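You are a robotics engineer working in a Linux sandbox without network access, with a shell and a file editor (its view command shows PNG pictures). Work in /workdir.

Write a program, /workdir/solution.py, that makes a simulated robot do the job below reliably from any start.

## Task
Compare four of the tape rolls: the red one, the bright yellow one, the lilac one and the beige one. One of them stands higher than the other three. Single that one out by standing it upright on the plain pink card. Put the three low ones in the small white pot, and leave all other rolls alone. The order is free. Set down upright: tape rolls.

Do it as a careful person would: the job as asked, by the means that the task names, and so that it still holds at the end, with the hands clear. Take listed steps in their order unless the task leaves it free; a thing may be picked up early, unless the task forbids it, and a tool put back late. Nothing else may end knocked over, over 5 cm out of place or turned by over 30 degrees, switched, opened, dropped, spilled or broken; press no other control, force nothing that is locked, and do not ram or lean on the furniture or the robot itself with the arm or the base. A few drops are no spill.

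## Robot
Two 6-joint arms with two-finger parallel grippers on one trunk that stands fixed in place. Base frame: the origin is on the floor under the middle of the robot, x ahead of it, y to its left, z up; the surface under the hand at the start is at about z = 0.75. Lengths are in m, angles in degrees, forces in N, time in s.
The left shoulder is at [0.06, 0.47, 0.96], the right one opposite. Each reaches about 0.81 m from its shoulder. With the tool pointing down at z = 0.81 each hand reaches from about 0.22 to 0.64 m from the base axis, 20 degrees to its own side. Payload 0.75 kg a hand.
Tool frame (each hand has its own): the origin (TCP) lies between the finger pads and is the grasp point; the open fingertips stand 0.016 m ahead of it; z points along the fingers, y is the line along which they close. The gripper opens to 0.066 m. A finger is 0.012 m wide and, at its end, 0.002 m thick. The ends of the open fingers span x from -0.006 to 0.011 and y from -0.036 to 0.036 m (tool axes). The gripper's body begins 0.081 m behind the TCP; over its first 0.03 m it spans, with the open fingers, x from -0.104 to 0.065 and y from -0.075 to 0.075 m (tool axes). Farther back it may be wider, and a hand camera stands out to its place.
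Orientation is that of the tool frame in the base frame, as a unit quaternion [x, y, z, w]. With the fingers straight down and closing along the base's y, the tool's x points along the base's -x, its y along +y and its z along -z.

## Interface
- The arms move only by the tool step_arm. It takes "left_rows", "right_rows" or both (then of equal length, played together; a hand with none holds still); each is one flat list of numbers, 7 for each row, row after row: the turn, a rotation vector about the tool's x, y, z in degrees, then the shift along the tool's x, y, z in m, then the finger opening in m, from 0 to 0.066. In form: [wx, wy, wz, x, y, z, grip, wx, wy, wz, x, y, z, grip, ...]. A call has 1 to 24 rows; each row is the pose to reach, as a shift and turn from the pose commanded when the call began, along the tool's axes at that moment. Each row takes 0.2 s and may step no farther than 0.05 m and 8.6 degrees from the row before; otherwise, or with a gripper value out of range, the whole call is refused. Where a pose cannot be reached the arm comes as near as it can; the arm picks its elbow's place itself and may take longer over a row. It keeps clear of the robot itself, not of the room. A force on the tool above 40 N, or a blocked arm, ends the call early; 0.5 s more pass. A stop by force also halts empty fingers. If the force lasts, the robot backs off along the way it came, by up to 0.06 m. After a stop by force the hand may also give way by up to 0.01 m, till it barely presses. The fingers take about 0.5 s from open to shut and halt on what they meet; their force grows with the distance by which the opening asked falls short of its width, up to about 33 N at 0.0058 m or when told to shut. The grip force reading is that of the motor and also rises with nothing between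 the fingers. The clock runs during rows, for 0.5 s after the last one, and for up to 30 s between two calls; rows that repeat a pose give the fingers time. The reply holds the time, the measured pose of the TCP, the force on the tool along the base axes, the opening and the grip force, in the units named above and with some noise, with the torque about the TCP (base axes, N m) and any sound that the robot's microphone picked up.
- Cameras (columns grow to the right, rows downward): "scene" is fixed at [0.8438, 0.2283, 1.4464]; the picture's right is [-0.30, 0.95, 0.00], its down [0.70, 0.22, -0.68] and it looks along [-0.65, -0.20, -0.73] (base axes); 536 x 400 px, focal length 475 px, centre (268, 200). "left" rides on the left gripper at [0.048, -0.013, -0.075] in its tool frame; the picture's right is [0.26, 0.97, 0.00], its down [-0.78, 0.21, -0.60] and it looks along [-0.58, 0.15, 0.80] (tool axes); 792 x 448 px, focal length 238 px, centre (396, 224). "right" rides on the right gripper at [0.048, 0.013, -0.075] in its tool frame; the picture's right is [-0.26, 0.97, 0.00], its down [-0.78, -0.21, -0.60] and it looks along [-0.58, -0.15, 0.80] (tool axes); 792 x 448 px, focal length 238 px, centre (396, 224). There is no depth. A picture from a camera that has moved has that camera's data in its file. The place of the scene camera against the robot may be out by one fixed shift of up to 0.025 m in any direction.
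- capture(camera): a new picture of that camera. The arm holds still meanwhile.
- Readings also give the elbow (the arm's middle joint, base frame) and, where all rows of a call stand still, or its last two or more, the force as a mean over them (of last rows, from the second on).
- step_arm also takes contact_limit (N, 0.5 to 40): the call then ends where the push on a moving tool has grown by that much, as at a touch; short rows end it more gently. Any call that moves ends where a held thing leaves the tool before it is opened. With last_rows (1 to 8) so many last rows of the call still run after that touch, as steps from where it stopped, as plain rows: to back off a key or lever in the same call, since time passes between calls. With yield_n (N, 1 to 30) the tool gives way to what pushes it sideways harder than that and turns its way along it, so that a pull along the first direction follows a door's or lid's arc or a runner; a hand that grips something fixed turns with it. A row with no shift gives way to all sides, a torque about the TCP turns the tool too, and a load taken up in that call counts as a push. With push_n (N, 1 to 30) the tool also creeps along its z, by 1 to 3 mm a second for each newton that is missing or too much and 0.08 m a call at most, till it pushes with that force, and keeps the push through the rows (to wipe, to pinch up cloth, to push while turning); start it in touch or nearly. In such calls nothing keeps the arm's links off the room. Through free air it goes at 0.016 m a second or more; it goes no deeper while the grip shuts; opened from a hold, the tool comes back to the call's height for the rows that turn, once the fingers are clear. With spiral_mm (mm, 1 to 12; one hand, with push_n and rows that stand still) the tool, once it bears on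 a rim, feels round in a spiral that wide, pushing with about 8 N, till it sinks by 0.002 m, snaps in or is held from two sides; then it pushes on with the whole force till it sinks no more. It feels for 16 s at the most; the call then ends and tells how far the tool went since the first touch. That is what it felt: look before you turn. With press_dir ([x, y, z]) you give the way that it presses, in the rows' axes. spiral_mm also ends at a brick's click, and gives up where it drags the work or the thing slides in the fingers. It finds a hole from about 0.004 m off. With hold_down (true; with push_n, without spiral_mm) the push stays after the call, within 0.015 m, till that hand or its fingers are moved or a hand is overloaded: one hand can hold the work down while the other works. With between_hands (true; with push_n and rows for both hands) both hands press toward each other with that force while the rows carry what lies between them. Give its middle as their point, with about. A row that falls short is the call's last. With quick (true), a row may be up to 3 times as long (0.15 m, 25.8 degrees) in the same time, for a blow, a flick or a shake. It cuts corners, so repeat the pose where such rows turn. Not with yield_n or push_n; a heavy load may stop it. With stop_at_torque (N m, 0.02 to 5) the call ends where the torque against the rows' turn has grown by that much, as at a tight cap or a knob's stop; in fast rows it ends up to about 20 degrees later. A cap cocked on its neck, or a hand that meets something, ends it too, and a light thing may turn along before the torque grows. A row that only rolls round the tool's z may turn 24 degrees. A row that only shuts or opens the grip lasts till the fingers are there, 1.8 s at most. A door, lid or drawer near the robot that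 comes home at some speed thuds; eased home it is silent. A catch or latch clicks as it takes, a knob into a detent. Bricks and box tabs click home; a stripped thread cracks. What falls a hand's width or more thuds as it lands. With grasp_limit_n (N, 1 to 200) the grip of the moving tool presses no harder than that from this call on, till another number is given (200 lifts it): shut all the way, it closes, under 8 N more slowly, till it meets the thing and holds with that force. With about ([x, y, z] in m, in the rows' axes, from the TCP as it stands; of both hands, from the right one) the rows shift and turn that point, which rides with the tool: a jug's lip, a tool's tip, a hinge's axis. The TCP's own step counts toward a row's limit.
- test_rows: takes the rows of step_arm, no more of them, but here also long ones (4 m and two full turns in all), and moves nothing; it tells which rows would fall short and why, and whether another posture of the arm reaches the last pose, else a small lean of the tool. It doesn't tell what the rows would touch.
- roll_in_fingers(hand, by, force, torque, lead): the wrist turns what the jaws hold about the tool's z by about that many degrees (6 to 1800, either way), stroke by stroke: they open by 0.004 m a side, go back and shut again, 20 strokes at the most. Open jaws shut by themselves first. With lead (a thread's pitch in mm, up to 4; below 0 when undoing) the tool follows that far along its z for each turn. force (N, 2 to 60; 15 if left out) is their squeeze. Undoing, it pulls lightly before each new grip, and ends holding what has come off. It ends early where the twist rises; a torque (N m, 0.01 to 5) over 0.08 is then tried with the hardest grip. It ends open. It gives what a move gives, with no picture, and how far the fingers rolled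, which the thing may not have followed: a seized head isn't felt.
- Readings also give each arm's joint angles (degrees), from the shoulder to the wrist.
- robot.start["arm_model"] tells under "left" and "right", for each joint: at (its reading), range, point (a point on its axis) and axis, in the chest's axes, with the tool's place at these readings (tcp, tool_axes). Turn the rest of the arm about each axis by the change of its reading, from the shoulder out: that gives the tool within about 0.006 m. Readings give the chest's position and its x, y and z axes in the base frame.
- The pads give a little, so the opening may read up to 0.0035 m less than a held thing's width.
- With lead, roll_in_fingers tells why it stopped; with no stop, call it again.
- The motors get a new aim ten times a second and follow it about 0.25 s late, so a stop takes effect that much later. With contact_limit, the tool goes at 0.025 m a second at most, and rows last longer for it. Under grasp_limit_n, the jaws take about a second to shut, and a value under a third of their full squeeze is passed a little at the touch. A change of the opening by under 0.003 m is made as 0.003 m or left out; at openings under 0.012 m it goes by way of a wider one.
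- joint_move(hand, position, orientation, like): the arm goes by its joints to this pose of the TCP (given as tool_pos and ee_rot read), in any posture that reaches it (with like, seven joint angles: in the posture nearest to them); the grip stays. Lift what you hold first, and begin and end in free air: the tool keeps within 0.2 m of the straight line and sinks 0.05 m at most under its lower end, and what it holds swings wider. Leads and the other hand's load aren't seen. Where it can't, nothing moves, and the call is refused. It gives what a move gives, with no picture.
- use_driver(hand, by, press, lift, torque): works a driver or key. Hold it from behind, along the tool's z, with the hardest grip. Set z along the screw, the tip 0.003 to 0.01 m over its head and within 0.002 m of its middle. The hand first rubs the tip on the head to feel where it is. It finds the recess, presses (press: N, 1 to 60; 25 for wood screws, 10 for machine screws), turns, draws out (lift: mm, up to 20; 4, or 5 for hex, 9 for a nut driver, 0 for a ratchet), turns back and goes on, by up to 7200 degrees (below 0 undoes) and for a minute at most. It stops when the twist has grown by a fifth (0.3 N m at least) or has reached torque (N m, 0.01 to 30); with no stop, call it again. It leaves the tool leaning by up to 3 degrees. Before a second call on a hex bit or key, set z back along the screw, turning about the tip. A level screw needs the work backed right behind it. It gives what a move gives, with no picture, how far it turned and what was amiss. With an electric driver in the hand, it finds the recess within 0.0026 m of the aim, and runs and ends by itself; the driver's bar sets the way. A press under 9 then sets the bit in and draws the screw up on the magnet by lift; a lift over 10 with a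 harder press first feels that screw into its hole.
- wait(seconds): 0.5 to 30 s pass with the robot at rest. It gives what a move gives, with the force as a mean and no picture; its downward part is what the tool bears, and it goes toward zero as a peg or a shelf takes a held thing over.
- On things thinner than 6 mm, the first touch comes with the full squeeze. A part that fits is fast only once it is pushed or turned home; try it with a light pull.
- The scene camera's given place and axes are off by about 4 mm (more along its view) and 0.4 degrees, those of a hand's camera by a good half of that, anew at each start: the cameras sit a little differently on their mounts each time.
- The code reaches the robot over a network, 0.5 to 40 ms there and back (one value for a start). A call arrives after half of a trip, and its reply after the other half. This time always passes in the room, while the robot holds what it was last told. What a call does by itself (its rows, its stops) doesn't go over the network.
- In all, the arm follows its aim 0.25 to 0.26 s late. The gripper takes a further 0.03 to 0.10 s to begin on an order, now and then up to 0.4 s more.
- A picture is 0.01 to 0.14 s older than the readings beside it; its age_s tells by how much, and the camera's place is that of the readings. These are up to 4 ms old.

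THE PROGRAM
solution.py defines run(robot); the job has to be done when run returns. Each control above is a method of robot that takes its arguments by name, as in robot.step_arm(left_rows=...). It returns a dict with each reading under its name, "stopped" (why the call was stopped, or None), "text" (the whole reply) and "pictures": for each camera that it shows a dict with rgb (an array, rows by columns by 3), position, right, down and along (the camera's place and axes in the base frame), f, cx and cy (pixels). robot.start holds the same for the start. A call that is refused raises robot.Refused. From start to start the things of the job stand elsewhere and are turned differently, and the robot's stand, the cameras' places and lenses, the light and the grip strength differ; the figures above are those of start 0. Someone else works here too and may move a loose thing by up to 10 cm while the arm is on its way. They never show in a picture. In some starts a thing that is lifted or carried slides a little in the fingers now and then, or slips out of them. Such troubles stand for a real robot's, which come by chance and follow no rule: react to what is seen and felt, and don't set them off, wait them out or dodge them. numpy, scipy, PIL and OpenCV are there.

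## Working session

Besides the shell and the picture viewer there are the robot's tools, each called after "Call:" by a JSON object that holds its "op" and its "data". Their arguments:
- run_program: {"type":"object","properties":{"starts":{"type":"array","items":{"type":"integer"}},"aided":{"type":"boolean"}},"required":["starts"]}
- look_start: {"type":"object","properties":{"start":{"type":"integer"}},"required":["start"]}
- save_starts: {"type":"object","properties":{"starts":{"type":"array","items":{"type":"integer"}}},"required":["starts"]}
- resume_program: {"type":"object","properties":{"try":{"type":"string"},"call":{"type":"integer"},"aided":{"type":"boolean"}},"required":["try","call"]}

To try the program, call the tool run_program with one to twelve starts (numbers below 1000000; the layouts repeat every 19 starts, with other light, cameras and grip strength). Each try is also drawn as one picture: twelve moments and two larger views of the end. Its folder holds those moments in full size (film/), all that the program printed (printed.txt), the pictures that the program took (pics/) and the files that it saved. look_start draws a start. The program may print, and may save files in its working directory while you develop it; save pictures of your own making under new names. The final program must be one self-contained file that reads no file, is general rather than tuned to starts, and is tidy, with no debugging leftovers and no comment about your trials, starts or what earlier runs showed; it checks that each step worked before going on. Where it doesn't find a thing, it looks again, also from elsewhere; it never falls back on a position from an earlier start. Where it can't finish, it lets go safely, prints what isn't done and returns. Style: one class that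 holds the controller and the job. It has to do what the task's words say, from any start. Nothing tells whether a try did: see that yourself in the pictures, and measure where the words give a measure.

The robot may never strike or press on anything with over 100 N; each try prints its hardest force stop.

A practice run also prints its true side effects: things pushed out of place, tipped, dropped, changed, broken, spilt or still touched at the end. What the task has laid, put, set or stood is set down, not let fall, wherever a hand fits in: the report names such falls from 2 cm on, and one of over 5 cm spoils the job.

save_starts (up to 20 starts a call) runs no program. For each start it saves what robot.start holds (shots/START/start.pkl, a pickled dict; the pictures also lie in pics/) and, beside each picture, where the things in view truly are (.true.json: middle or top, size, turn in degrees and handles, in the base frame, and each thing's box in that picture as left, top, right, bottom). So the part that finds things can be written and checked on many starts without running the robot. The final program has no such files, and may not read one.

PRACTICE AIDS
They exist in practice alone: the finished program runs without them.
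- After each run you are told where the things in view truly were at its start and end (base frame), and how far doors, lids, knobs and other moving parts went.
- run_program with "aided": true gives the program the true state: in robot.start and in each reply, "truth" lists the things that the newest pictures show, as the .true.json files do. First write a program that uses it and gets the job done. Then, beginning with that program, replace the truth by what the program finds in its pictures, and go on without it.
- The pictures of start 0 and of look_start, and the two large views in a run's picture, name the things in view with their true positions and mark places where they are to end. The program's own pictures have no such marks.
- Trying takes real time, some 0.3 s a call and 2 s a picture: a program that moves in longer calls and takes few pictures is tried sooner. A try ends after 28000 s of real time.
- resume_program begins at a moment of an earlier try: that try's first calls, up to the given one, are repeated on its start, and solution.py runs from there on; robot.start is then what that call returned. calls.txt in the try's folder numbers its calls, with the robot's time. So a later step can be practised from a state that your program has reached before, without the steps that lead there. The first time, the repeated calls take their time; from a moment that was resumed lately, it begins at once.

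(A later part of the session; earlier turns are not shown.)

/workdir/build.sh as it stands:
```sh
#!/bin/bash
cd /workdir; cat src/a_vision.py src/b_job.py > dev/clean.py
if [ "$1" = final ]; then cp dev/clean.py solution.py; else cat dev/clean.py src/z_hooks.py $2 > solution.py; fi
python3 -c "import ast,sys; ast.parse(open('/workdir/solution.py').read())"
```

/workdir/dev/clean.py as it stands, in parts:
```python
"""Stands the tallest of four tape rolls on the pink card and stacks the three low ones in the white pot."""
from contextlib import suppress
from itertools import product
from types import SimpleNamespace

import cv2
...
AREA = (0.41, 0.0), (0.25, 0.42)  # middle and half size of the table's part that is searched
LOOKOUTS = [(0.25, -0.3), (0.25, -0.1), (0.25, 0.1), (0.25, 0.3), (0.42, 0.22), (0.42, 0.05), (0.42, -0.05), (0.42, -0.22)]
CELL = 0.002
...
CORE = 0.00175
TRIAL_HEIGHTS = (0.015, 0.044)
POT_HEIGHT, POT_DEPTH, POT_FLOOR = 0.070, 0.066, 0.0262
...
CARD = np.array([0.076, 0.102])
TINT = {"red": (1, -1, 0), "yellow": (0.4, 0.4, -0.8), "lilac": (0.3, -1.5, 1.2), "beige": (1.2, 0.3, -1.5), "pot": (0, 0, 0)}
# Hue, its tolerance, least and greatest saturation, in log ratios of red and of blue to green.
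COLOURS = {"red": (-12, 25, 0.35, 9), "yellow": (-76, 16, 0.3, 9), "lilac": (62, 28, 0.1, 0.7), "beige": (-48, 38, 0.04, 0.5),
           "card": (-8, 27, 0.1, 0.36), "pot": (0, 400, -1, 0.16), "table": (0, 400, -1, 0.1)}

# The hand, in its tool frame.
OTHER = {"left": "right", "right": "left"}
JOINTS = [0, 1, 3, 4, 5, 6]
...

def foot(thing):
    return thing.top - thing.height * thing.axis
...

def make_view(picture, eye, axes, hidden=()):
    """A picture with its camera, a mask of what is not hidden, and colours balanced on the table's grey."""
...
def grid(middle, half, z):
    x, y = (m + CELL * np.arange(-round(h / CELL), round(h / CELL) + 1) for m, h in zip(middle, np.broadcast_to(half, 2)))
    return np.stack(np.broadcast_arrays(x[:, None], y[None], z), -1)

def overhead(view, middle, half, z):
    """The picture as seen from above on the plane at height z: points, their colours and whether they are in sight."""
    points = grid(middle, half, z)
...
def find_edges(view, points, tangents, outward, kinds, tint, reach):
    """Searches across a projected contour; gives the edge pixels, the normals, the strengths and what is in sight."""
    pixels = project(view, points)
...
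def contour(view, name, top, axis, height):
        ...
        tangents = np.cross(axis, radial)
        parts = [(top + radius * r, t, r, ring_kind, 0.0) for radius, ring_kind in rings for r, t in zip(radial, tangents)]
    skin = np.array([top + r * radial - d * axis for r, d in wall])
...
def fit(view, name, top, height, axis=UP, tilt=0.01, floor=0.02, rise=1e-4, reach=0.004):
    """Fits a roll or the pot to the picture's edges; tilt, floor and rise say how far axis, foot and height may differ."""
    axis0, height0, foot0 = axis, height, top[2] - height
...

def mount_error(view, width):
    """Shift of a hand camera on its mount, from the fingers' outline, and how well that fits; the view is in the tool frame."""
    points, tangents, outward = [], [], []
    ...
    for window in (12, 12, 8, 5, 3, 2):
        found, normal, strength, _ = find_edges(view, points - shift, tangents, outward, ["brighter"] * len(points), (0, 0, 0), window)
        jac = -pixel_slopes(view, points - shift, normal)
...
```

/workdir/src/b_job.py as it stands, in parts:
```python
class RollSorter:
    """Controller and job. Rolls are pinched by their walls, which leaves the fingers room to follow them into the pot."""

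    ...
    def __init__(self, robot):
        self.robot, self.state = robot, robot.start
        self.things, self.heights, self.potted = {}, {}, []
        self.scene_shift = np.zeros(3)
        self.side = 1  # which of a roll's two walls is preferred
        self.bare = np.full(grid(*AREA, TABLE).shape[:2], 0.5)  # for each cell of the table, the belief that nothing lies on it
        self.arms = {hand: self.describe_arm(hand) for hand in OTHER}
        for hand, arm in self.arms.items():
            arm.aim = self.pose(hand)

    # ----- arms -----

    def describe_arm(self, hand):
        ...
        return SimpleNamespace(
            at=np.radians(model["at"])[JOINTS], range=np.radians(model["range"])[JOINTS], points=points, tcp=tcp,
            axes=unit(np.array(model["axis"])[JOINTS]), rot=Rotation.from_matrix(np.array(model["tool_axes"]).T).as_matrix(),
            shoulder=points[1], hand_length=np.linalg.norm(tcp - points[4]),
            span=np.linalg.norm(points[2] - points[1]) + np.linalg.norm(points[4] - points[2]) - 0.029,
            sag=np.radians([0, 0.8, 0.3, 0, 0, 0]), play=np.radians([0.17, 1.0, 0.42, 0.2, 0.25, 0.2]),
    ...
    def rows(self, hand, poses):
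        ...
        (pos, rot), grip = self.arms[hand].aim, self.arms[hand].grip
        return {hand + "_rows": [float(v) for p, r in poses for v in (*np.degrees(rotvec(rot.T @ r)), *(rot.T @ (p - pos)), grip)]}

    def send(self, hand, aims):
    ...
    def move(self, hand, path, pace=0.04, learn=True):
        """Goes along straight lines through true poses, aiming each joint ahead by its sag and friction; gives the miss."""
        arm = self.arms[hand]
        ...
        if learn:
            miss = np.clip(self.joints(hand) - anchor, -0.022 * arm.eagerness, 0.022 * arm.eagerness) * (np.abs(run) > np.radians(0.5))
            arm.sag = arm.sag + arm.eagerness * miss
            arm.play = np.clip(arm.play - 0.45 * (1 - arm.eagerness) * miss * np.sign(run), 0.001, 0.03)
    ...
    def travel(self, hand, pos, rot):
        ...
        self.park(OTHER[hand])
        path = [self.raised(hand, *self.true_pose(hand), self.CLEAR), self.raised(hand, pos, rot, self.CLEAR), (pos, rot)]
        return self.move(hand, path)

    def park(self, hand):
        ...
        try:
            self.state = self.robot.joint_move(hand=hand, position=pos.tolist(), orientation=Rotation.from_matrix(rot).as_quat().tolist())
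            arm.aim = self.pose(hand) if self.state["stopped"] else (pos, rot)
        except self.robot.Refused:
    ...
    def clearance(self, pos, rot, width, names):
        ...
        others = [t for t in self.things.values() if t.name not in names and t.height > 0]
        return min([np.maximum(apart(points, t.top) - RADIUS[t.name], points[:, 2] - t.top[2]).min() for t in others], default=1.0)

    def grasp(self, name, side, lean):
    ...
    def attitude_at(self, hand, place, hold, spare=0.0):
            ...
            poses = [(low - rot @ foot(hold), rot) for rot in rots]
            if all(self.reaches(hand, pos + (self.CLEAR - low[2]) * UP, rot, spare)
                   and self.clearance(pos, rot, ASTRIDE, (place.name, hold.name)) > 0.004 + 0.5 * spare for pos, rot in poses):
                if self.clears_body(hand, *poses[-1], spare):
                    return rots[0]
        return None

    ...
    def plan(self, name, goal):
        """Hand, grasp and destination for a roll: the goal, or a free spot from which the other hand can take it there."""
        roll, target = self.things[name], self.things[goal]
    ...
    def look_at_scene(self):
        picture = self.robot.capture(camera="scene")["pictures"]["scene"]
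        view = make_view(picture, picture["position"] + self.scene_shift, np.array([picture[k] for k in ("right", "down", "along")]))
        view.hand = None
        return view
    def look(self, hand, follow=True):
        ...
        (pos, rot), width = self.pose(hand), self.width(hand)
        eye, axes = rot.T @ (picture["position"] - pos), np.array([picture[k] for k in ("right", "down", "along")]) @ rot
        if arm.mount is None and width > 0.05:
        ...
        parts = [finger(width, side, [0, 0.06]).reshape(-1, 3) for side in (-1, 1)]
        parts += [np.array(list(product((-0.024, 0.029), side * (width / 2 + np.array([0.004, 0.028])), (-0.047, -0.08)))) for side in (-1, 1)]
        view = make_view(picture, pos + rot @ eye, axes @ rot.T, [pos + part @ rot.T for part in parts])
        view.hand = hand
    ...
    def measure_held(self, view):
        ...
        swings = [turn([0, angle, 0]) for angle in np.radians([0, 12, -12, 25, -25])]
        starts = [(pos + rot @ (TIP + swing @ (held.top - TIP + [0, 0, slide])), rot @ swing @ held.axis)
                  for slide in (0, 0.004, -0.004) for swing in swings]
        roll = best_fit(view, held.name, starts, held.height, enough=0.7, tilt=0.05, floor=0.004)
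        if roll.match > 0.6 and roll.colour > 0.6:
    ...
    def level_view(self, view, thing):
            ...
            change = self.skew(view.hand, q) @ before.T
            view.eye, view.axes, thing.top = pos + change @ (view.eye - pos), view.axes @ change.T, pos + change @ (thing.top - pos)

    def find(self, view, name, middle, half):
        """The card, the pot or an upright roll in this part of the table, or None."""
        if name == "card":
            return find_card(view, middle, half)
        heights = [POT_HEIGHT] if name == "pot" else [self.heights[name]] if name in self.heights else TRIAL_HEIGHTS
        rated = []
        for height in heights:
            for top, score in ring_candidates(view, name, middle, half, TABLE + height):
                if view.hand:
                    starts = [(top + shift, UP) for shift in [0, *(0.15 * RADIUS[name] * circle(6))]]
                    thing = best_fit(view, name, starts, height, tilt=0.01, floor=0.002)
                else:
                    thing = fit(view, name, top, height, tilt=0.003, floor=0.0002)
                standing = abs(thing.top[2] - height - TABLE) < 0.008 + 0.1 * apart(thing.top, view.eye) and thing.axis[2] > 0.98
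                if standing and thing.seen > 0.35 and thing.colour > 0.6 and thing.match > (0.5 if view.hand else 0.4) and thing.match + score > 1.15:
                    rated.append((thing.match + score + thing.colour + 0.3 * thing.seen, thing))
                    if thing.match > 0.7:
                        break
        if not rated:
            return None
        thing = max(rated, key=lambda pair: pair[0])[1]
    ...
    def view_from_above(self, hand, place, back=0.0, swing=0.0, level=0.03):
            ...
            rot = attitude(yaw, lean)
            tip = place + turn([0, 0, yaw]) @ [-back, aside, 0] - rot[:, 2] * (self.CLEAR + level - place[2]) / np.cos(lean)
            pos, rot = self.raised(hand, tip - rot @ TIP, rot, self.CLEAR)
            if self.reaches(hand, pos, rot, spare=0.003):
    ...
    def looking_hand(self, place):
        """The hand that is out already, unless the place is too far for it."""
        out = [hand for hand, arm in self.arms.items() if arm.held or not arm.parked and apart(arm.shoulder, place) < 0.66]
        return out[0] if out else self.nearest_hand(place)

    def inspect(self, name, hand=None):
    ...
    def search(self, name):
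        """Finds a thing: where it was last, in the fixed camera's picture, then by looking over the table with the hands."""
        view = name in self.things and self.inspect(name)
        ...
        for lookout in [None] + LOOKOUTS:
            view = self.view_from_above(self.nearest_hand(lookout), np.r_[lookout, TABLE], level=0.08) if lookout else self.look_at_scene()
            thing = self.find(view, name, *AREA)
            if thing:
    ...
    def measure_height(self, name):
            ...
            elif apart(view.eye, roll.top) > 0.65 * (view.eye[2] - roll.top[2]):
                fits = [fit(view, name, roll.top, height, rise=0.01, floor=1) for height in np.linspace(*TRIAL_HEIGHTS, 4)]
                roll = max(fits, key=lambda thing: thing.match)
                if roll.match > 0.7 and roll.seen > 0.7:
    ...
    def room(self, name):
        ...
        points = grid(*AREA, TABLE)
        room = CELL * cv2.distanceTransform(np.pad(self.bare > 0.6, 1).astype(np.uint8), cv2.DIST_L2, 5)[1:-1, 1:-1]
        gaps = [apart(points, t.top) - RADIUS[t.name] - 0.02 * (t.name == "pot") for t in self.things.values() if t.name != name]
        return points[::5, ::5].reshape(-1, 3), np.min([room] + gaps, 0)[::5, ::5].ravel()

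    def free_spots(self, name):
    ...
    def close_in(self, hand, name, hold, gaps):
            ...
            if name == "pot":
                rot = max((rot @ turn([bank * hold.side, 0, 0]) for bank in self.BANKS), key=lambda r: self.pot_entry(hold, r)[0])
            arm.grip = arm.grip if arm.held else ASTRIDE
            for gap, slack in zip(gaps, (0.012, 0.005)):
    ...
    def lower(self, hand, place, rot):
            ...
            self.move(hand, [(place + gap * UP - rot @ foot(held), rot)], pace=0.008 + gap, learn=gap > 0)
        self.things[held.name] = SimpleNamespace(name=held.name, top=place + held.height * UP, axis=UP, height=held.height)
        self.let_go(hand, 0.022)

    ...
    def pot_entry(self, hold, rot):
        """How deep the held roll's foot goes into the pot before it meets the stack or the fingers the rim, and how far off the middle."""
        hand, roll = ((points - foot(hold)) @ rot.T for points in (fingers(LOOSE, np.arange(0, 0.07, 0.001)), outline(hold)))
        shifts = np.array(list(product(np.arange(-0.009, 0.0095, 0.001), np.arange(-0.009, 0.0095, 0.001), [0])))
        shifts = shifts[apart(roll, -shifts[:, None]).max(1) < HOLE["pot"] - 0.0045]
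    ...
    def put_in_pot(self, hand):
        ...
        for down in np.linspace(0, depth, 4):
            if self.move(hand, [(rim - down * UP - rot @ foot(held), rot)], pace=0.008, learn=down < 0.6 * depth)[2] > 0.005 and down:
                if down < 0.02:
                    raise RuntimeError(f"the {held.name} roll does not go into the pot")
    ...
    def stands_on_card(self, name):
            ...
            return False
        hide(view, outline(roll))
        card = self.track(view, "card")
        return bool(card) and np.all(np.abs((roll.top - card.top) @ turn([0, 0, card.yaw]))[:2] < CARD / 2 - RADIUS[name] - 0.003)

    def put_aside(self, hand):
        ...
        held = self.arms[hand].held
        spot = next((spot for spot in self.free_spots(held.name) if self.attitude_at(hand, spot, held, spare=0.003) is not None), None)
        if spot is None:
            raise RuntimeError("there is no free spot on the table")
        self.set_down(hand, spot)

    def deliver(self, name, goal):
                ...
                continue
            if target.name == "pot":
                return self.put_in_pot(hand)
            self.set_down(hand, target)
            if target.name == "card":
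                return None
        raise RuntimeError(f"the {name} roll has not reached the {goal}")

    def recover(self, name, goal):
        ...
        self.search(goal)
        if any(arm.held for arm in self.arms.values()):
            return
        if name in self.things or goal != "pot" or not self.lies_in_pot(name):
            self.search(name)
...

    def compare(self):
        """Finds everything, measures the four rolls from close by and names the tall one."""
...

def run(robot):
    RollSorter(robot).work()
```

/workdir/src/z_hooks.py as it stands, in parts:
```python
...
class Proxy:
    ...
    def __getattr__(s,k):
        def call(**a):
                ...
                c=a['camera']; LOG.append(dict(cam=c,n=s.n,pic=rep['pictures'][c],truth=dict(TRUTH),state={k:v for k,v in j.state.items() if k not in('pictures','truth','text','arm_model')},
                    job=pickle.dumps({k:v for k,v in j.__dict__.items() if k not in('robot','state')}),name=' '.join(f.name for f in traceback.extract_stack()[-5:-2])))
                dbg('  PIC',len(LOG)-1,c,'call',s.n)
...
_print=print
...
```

```bash
cd /workdir && cp -r src src_bak_020 && cat > dev/e_final1.py <<'EOF'
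from ed import Src
v=Src('a_vision.py')
v.rep('''LOOKOUTS = [(0.25, -0.3), (0.25, -0.1), (0.25, 0.1), (0.25, 0.3), (0.42, 0.22), (0.42, 0.05), (0.42, -0.05), (0.42, -0.22)]''',
'''LOOKOUTS = [(0.25, y) for y in (-0.3, -0.1, 0.1, 0.3)] + [(0.42, y) for y in (0.22, 0.05, -0.05, -0.22)]''')
v.rep('TRIAL_HEIGHTS = (0.015, 0.044)','HEIGHT_GUESSES = (0.015, 0.044)  # where the fit of a roll begins while its height is unknown')
v.between('TINT = {','\n# The hand, in its','''TINT = {"red": (1, -1, 0), "yellow": (0.4, 0.4, -0.8), "lilac": (0.3, -1.5, 1.2), "beige": (1.2, 0.3, -1.5),
        "pot": (0, 0, 0)}
# Hue, its tolerance, least and greatest saturation, in log ratios of red and of blue to green.
COLOURS = {"red": (-12, 25, 0.35, 9), "yellow": (-76, 16, 0.3, 9), "lilac": (62, 28, 0.1, 0.7),
           "beige": (-48, 38, 0.04, 0.5), "card": (-8, 27, 0.1, 0.36), "pot": (0, 400, -1, 0.16),
           "table": (0, 400, -1, 0.1)}
''')
v.rep('''    x, y = (m + CELL * np.arange(-round(h / CELL), round(h / CELL) + 1) for m, h in zip(middle, np.broadcast_to(half, 2)))
''','''    counts = [round(h / CELL) for h in np.broadcast_to(half, 2)]
    x, y = (m + CELL * np.arange(-n, n + 1) for m, n in zip(middle, counts))
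''')
v.rep('''    """The picture as seen from above on the plane at height z: points, their colours and whether they are in sight."""''',
'''    """The picture as seen from above on the plane at height z: points, their colours and which are in sight."""''')
v.rep('''    """Searches across a projected contour; gives the edge pixels, the normals, the strengths and what is in sight."""''',
'''    """Searches across a projected contour; gives edge pixels, normals, strengths and what is in sight."""''')
v.rep('''        parts = [(top + radius * r, t, r, ring_kind, 0.0) for radius, ring_kind in rings for r, t in zip(radial, tangents)]''',
'''        parts = [(top + radius * r, t, r, edge, 0.0) for radius, edge in rings for r, t in zip(radial, tangents)]''')
v.between('''    """Fits a roll or the pot to''','''def mount_error''','''    """Fits a roll or the pot to the edges; tilt, floor and rise say how far axis, foot and height may differ."""
    axis0, height0, foot0 = axis, height, top[2] - height
    basis = np.linalg.svd(axis0[None])[2][1:]
    scale = view.f / max((top - view.eye) @ view.axes[2], 0.02)
    prior = np.r_[np.diag(1 / np.array([0.05, 0.05, 0.05, tilt, tilt, rise])), [np.array([0, 0, 1, 0, 0, -1]) / floor]]
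    for span in (1, 1, 0.6, 0.6, 0.35, 0.25, 0.25):
        window = max(1.5, round(2 * span * reach * scale) / 2)
        points, tangents, outward, kinds, depths = contour(view, name, top, axis, height)
        found, normal, strength, seen = find_edges(view, points, tangents, outward, kinds, TINT[name], window)
        slopes = pixel_slopes(view, points, normal)
        jac = np.c_[slopes, np.cross(points - top, slopes) @ basis.T, -(slopes @ axis) * depths / height]
        miss = ((found - project(view, points)) * normal).sum(1)
        aim = [0, 0, 0, *(basis @ np.cross(axis, axis0) / tilt), (height0 - height) / rise,
               (foot0 - top[2] + height) / floor]
        step, covariance = robust_step(jac, miss, strength / 10, window, prior, aim)
        top, axis = top + step[:3], turn(step[3:5] @ basis) @ axis
        height = float(np.clip(height + step[5], 0.005, 0.08))
    good = (strength > 3) & (np.abs(miss - jac @ step) < max(0.7, 0.0005 * scale))
    colour = share_of_colour(view, top + (0.6 * RADIUS[name] + 0.4 * HOLE[name]) * circle(32, axis), name)
    return SimpleNamespace(name=name, top=top, axis=axis, height=height, seen=seen.mean(), colour=colour,
                           match=good.sum() / max(seen.sum(), 1), doubt=np.sqrt(np.diag(covariance)[3:5].mean()))


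def best_fit(view, name, guesses, height, enough=0.8, **freedom):
    """The best of the fits from these (top, axis) pairs; it stops at one that is good enough."""
    fits = []
    for top, axis in guesses:
        fits.append(fit(view, name, top, height, axis, **freedom))
        if fits[-1].match > enough and fits[-1].colour > 0.8:
            break
    return max(fits, key=lambda thing: thing.match + thing.colour)


def find_card(view, middle, half, hidden):
    """Lays the card's outline over the pink on the table; where hidden edges leave a choice, near the middle."""
    view = deepcopy(view)
    for body in hidden:
        hide(view, body)
    points, rgb, free = overhead(view, middle, np.add(half, 35 * CELL), TABLE)
    pink = likeness(view, rgb, "card") * np.clip((rgb.max(2) / view.level - 0.35) / 0.15, 0, 1) * free
    cells = np.stack(np.mgrid[-35:36, -35:36], -1) * CELL
    pull, options = 2500 * np.minimum(apart(points[35:-35, 35:-35], middle), 0.03), []
    for yaw in np.radians(np.arange(0, 180, 6)):
        inset = (CARD / 2 - np.abs(cells @ turn([0, 0, yaw])[:2, :2])).min(2)
        shape = np.clip(inset / CELL + 0.5, 0, 1).astype(np.float32)
        score = cv2.matchTemplate((pink - 0.5 * free).astype(np.float32), shape, cv2.TM_CCORR) - pull
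        options.append((score.max(), yaw, shape, np.unravel_index(score.argmax(), score.shape)))
    _, yaw, shape, (i, j) = max(options, key=lambda option: option[0])
    covered, seen = ((image[i:i + 71, j:j + 71] * shape).sum() / shape.sum() for image in (pink, free))
    if seen < 0.3 or covered < 0.7 * seen:
        return None
    return SimpleNamespace(name="card", top=points[i + 35, j + 35], yaw=yaw, height=0.0)


''')
v.rep('from contextlib import suppress\n','from contextlib import suppress\nfrom copy import deepcopy\nfrom functools import partial\n')
v.rep('''    """Shift of a hand camera on its mount, from the fingers' outline, and how well that fits; the view is in the tool frame."""''',
'''    """A hand camera's shift on its mount, from the fingers' outline in a tool-frame view, and how well that fits."""''')
v.rep('''    shift = np.zeros(3)
    for window in (12''','''    kinds, shift = ["brighter"] * len(points), np.zeros(3)
    for window in (12''')
v.rep('''outward, ["brighter"] * len(points), (0, 0, 0), window)''','''outward, kinds, (0, 0, 0), window)''')
v.rep('''def foot(thing):''','''def knuckle(width, side):
    """Corners of the box from which a finger stands out."""
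    return np.array(list(product((-0.024, 0.029), side * (width / 2 + np.array([0.004, 0.028])), (-0.047, -0.08))))


def foot(thing):''')
v.rep('''def make_view(picture, eye, axes, hidden=()):''','''def camera_axes(picture):
    return np.array([picture[key] for key in ("right", "down", "along")])


def make_view(picture, eye, axes, hidden=()):''')
v.save()

s=Src('b_job.py')
s.rep('''    """Controller and job. Rolls are pinched by their walls, which leaves the fingers room to follow them into the pot."""''',
'''    """Controller and job. Rolls are pinched by their walls, so that the fingers can follow them into the pot."""''')
s.rep('''        self.things, self.heights''','''        self.troubles = RuntimeError, ValueError, cv2.error, robot.Refused
        self.things, self.heights''')
s.rep('''0.5)  # for each cell of the table, the belief that nothing lies on it''','''0.5)  # the belief that nothing lies on a cell of the table''')
s.rep('''            at=np.radians(model["at"])[JOINTS], range=np.radians(model["range"])[JOINTS], points=points, tcp=tcp,
            axes=unit(np.array(model["axis"])[JOINTS]), rot=Rotation.from_matrix(np.array(model["tool_axes"]).T).as_matrix(),
''','''            at=np.radians(model["at"])[JOINTS], range=np.radians(model["range"])[JOINTS],
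            points=points, axes=unit(np.array(model["axis"])[JOINTS]),
            tcp=tcp, rot=Rotation.from_matrix(np.array(model["tool_axes"]).T).as_matrix(),
''')
s.rep('''        return {hand + "_rows": [float(v) for p, r in poses for v in (*np.degrees(rotvec(rot.T @ r)), *(rot.T @ (p - pos)), grip)]}
''','''        rows = [(*np.degrees(rotvec(rot.T @ r)), *(rot.T @ (p - pos)), grip) for p, r in poses]
        return {hand + "_rows": np.ravel(rows).tolist()}
''')
s.rep('''        """Goes along straight lines through true poses, aiming each joint ahead by its sag and friction; gives the miss."""''',
'''        """Goes straight through true poses, aiming each joint ahead by its sag and friction; gives the miss."""''')
s.rep('''            miss = np.clip(self.joints(hand) - anchor, -0.022 * arm.eagerness, 0.022 * arm.eagerness) * (np.abs(run) > np.radians(0.5))
''','''            most = 0.022 * arm.eagerness
            miss = np.clip(self.joints(hand) - anchor, -most, most) * (np.abs(run) > np.radians(0.5))
''')
s.rep('''        path = [self.raised(hand, *self.true_pose(hand), self.CLEAR), self.raised(hand, pos, rot, self.CLEAR), (pos, rot)]
        return self.move(hand, path)
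''','''        above = [self.raised(hand, *pose, self.CLEAR) for pose in (self.true_pose(hand), (pos, rot))]
        self.move(hand, above + [(pos, rot)])
''')
s.rep('''            self.state = self.robot.joint_move(hand=hand, position=pos.tolist(), orientation=Rotation.from_matrix(rot).as_quat().tolist())
''','''            orientation = Rotation.from_matrix(rot).as_quat().tolist()
            self.state = self.robot.joint_move(hand=hand, position=pos.tolist(), orientation=orientation)
''')
s.rep('''        return min([np.maximum(apart(points, t.top) - RADIUS[t.name], points[:, 2] - t.top[2]).min() for t in others], default=1.0)
''','''        gaps = [np.maximum(apart(points, t.top) - RADIUS[t.name], points[:, 2] - t.top[2]).min() for t in others]
        return min(gaps, default=1.0)
''')
s.rep('''            if all(self.reaches(hand, pos + (self.CLEAR - low[2]) * UP, rot, spare)
                   and self.clearance(pos, rot, ASTRIDE, (place.name, hold.name)) > 0.004 + 0.5 * spare for pos, rot in poses):
                if self.clears_body(hand, *poses[-1], spare):
                    return rots[0]
''','''            free = all(self.reaches(hand, pos + (self.CLEAR - low[2]) * UP, rot, spare)
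                       and self.clearance(pos, rot, ASTRIDE, (place.name, hold.name)) > 0.004 + 0.5 * spare
                       for pos, rot in poses)
            if free and self.clears_body(hand, *poses[-1], spare):
                return rots[0]
''')
s.rep('''        """Hand, grasp and destination for a roll: the goal, or a free spot from which the other hand can take it there."""''',
'''        """Hand, grasp and destination for a roll: the goal, or a free spot where the other hand takes over."""''')
s.rep('''        view = make_view(picture, picture["position"] + self.scene_shift, np.array([picture[k] for k in ("right", "down", "along")]))
''','''        view = make_view(picture, picture["position"] + self.scene_shift, camera_axes(picture))
''')
s.rep('''np.array([picture[k] for k in ("right", "down", "along")]) @ rot''','camera_axes(picture) @ rot')
s.rep('''        parts += [np.array(list(product((-0.024, 0.029), side * (width / 2 + np.array([0.004, 0.028])), (-0.047, -0.08)))) for side in (-1, 1)]
''','''        parts += [knuckle(width, side) for side in (-1, 1)]
''')
s.rep('''        starts = [(pos + rot @ (TIP + swing @ (held.top - TIP + [0, 0, slide])), rot @ swing @ held.axis)
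                  for slide in (0, 0.004, -0.004) for swing in swings]
        roll = best_fit(view, held.name, starts,''','''        guesses = [(pos + rot @ (TIP + swing @ (held.top - TIP + [0, 0, slide])), rot @ swing @ held.axis)
                   for slide in (0, 0.004, -0.004) for swing in swings]
        roll = best_fit(view, held.name, guesses,''')
s.rep('''            view.eye, view.axes, thing.top = pos + change @ (view.eye - pos), view.axes @ change.T, pos + change @ (thing.top - pos)
''','''            view.eye, view.axes = pos + change @ (view.eye - pos), view.axes @ change.T
            thing.top = pos + change @ (thing.top - pos)
''')
s.between('''        if name == "card":
            return find_card''','''        if not rated:''','''        if name == "card":
            return find_card(view, middle, half, [outline(t) for t in self.things.values() if t.height > 0])
        heights = [POT_HEIGHT] if name == "pot" else [self.heights[name]] if name in self.heights else HEIGHT_GUESSES
        rated = []
        for height in heights:
            for top, score in ring_candidates(view, name, middle, half, TABLE + height):
                if view.hand:
                    guesses = [(top + shift, UP) for shift in [0, *(0.15 * RADIUS[name] * circle(6))]]
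                    thing = best_fit(view, name, guesses, height, tilt=0.01, floor=0.002)
                else:
                    thing = fit(view, name, top, height, tilt=0.003, floor=0.0002)
                on_table = abs(thing.top[2] - height - TABLE) < 0.008 + 0.1 * apart(thing.top, view.eye)
                matches = thing.match > max(0.5 if view.hand else 0.4, 1.15 - score)
                if on_table and matches and thing.axis[2] > 0.98 and thing.seen > 0.35 and thing.colour > 0.6:
                    rated.append((thing.match + score + thing.colour + 0.3 * thing.seen, thing))
                    if thing.match > 0.7:
                        break
''')
s.rep('''            tip = place + turn([0, 0, yaw]) @ [-back, aside, 0] - rot[:, 2] * (self.CLEAR + level - place[2]) / np.cos(lean)
''','''            distance = (self.CLEAR + level - place[2]) / np.cos(lean)
            tip = place + turn([0, 0, yaw]) @ [-back, aside, 0] - distance * rot[:, 2]
''')
s.rep('''        out = [hand for hand, arm in self.arms.items() if arm.held or not arm.parked and apart(arm.shoulder, place) < 0.66]
        return out[0] if out else self.nearest_hand(place)
''','''        for hand, arm in self.arms.items():
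            if arm.held or (not arm.parked and apart(arm.shoulder, place) < 0.66):
                return hand
        return self.nearest_hand(place)
''')
s.rep('''        """Finds a thing: where it was last, in the fixed camera's picture, then by looking over the table with the hands."""''',
'''        """Finds a thing: where it was last, with the fixed camera, then by looking over the table with the hands."""''')
s.rep('''            view = self.view_from_above(self.nearest_hand(lookout), np.r_[lookout, TABLE], level=0.08) if lookout else self.look_at_scene()
''','''            if lookout is None:
                view = self.look_at_scene()
            else:
                view = self.view_from_above(self.nearest_hand(lookout), np.r_[lookout, TABLE], level=0.08)
''')
s.rep('''                fits = [fit(view, name, roll.top, height, rise=0.01, floor=1) for height in np.linspace(*TRIAL_HEIGHTS, 4)]
''','''                fits = [fit(view, name, roll.top, h, rise=0.01, floor=1) for h in np.linspace(*HEIGHT_GUESSES, 4)]
''')
s.rep('''        room = CELL * cv2.distanceTransform(np.pad(self.bare > 0.6, 1).astype(np.uint8), cv2.DIST_L2, 5)[1:-1, 1:-1]
        gaps = [apart(points, t.top) - RADIUS[t.name] - 0.02 * (t.name == "pot") for t in self.things.values() if t.name != name]
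''','''        room = CELL * cv2.distanceTransform(np.pad(self.bare > 0.6, 1).astype(np.uint8), cv2.DIST_L2, 5)[1:-1, 1:-1]
        others = [t for t in self.things.values() if t.name != name]
        gaps = [apart(points, t.top) - RADIUS[t.name] - 0.02 * (t.name == "pot") for t in others]
''')
s.rep('''                rot = max((rot @ turn([bank * hold.side, 0, 0]) for bank in self.BANKS), key=lambda r: self.pot_entry(hold, r)[0])
''','''                banked = [rot @ turn([bank * hold.side, 0, 0]) for bank in self.BANKS]
                rot = max(banked, key=lambda r: self.pot_entry(hold, r)[0])
''')
s.rep('''        self.things[held.name] = SimpleNamespace(name=held.name, top=place + held.height * UP, axis=UP, height=held.height)
''','''        top = place + held.height * UP
        self.things[held.name] = SimpleNamespace(name=held.name, top=top, axis=UP, height=held.height)
''')
s.rep('''        """How deep the held roll's foot goes into the pot before it meets the stack or the fingers the rim, and how far off the middle."""
        hand, roll = ((points - foot(hold)) @ rot.T for points in (fingers(LOOSE, np.arange(0, 0.07, 0.001)), outline(hold)))
''','''        """How deep the roll goes in before it meets the stack or the fingers the rim, and how far off the middle."""
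        hand = (fingers(LOOSE, np.arange(0, 0.07, 0.001)) - foot(hold)) @ rot.T
        roll = (outline(hold) - foot(hold)) @ rot.T
''')
s.rep('''            if self.move(hand, [(rim - down * UP - rot @ foot(held), rot)], pace=0.008, learn=down < 0.6 * depth)[2] > 0.005 and down:
''','''            miss = self.move(hand, [(rim - down * UP - rot @ foot(held), rot)], pace=0.008, learn=down < 0.6 * depth)
            if down > 0 and miss[2] > 0.005:
''')
s.rep('''        hide(view, outline(roll))
        card = self.track(view, "card")
        return bool(card) and np.all(np.abs((roll.top - card.top) @ turn([0, 0, card.yaw]))[:2] < CARD / 2 - RADIUS[name] - 0.003)
''','''        card, leeway = self.track(view, "card"), CARD / 2 - RADIUS[name] - 0.003
        return card is not None and np.all(np.abs((roll.top - card.top) @ turn([0, 0, card.yaw]))[:2] < leeway)
''')
s.rep('''        spot = next((spot for spot in self.free_spots(held.name) if self.attitude_at(hand, spot, held, spare=0.003) is not None), None)
        if spot is None:
            raise RuntimeError("there is no free spot on the table")
        self.set_down(hand, spot)
''','''        for spot in self.free_spots(held.name):
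            if self.attitude_at(hand, spot, held, spare=0.003) is not None:
                self.set_down(hand, spot)
                return
        raise RuntimeError("there is no free spot on the table")
''')
s.rep('''            if target.name == "pot":
                return self.put_in_pot(hand)
            self.set_down(hand, target)
            if target.name == "card":
                return None
        raise''','''            if target.name == "pot":
                self.put_in_pot(hand)
            else:
                self.set_down(hand, target)
            if target.name == goal:
                return
        raise''')
s.rep('''        if any(arm.held for arm in self.arms.values()):
            return
''','''        if any(arm.held and arm.held.name == name for arm in self.arms.values()):
            return
''')
s.between('''    def compare(self):''','''

def run(robot):''','''    def persist(self, subject, tries, step):
        """Repeats a step, which is told the number of the attempt, till it has worked; gives its result or None."""
        for attempt in range(tries):
            try:
                return step(attempt)
            except self.troubles as trouble:
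                print(f"Trouble with {subject}: {trouble}.")
        return None

    def compare(self, attempt):
        """Finds everything, measures the four rolls from close by and names the tall one."""
        for hand in self.arms:
            self.park(hand)
        self.things, self.heights = {}, {}
        scene = self.look_at_scene()
        sighted = {name: thing for name in ROLLS + ("pot", "card") if (thing := self.find(scene, name, *AREA))}
        self.things.update(sighted)
        for name in sorted(ROLLS, key=lambda n: sighted[n].top[1] if n in sighted else 1, reverse=attempt == 1):
            self.measure_height(name)
        shifts = [(self.things[name].top - sighted[name].top) * [1, 1, 0] for name in ROLLS if name in sighted]
        self.scene_shift += np.median(shifts, 0) if shifts else 0
        for name in ("card", "pot"):
            self.search(name)
        order = sorted(ROLLS, key=self.heights.get)
        print("Heights in mm:", ", ".join(f"{name} {1000 * self.heights[name]:.0f}" for name in order))
        if self.heights[order[-1]] - self.heights[order[-2]] < 0.005:
            raise RuntimeError("no roll stands clearly higher than the others")
        return order[-1]

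    def bring(self, name, goal, attempt):
        """Brings a roll to its goal and sees that it is there."""
        self.side = -1 if attempt % 3 == 2 else 1
        if attempt or not {name, goal} <= self.things.keys():
            self.recover(name, goal)
        if name not in self.potted:
            self.deliver(name, goal)
        if goal == "card" and not self.stands_on_card(name):
            raise RuntimeError(f"the {name} roll is not seen standing on the card")
        return True

    def withdraw(self):
        """Sets down what is still held and takes the hands away."""
        for hand, arm in self.arms.items():
            for step in [self.put_aside] * 3 + [self.lay_back]:
                if arm.held:
                    with suppress(*self.troubles):
                        step(hand)
        for hand in list(self.arms) * 2:
            with suppress(*self.troubles):
                self.park(hand)

    def work(self):
        """Compares the rolls, pots the low ones, the nearest first, and stands the tall one on the card."""
        tall = self.persist("the comparison", 3, self.compare)
        if tall is None:
            print("Not done: the rolls are not compared, and none was moved.")
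        else:
            shoulder = self.arms[self.nearest_hand(self.things["pot"].top)].shoulder
            for name in sorted(ROLLS, key=lambda n: (n == tall, apart(self.things[n].top, shoulder))):
                goal = "card" if name == tall else "pot"
                if not self.persist(f"the {name} roll", 7, partial(self.bring, name, goal)):
                    print(f"Not done: the {name} roll has not reached the {goal}.")
        self.withdraw()
''')
s.save()
h=Src('z_hooks.py')
h.rep('''    def bring(s,n,g):
        s.cur=n; dbg('=== BRING',n,g); return RollSorter.bring(s,n,g)''','''    def bring(s,n,g,a):
        s.cur=n; dbg('=== BRING',n,g,a); return RollSorter.bring(s,n,g,a)''')
h.rep("q.height,q.match,q.seen,getattr","q.height,getattr(q,'match',1),getattr(q,'seen',1),getattr")
h.rep("if k not in('robot','state')","if k not in('robot','state','troubles')")
h.save()
EOF
python3 dev/e_final1.py && ./build.sh dev && awk 'length>120 {print FILENAME": "FNR": "length": "$0}' src/a_vision.py src/b_job.py; wc -l dev/clean.py; cat dev/replay.py | head -40
```

```text
1011 dev/clean.py
from common import *
import clean as C, types
def load(run):
    S,L=pickle.load(open(glob.glob(f'runs/{run}/log2.pkl')[0],'rb'))
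    for e in L: e['pic']['rgb']=cv2.imdecode(e['pic']['rgb'],1)
    return S,L
def job_at(S,e):
    rb=types.SimpleNamespace(start=S,capture=lambda camera:{'pictures':{camera:e['pic']}})
    j=C.RollSorter.__new__(C.RollSorter); j.__dict__.update(pickle.loads(e['job'])); j.robot=rb; j.state=e['state']; return j
```

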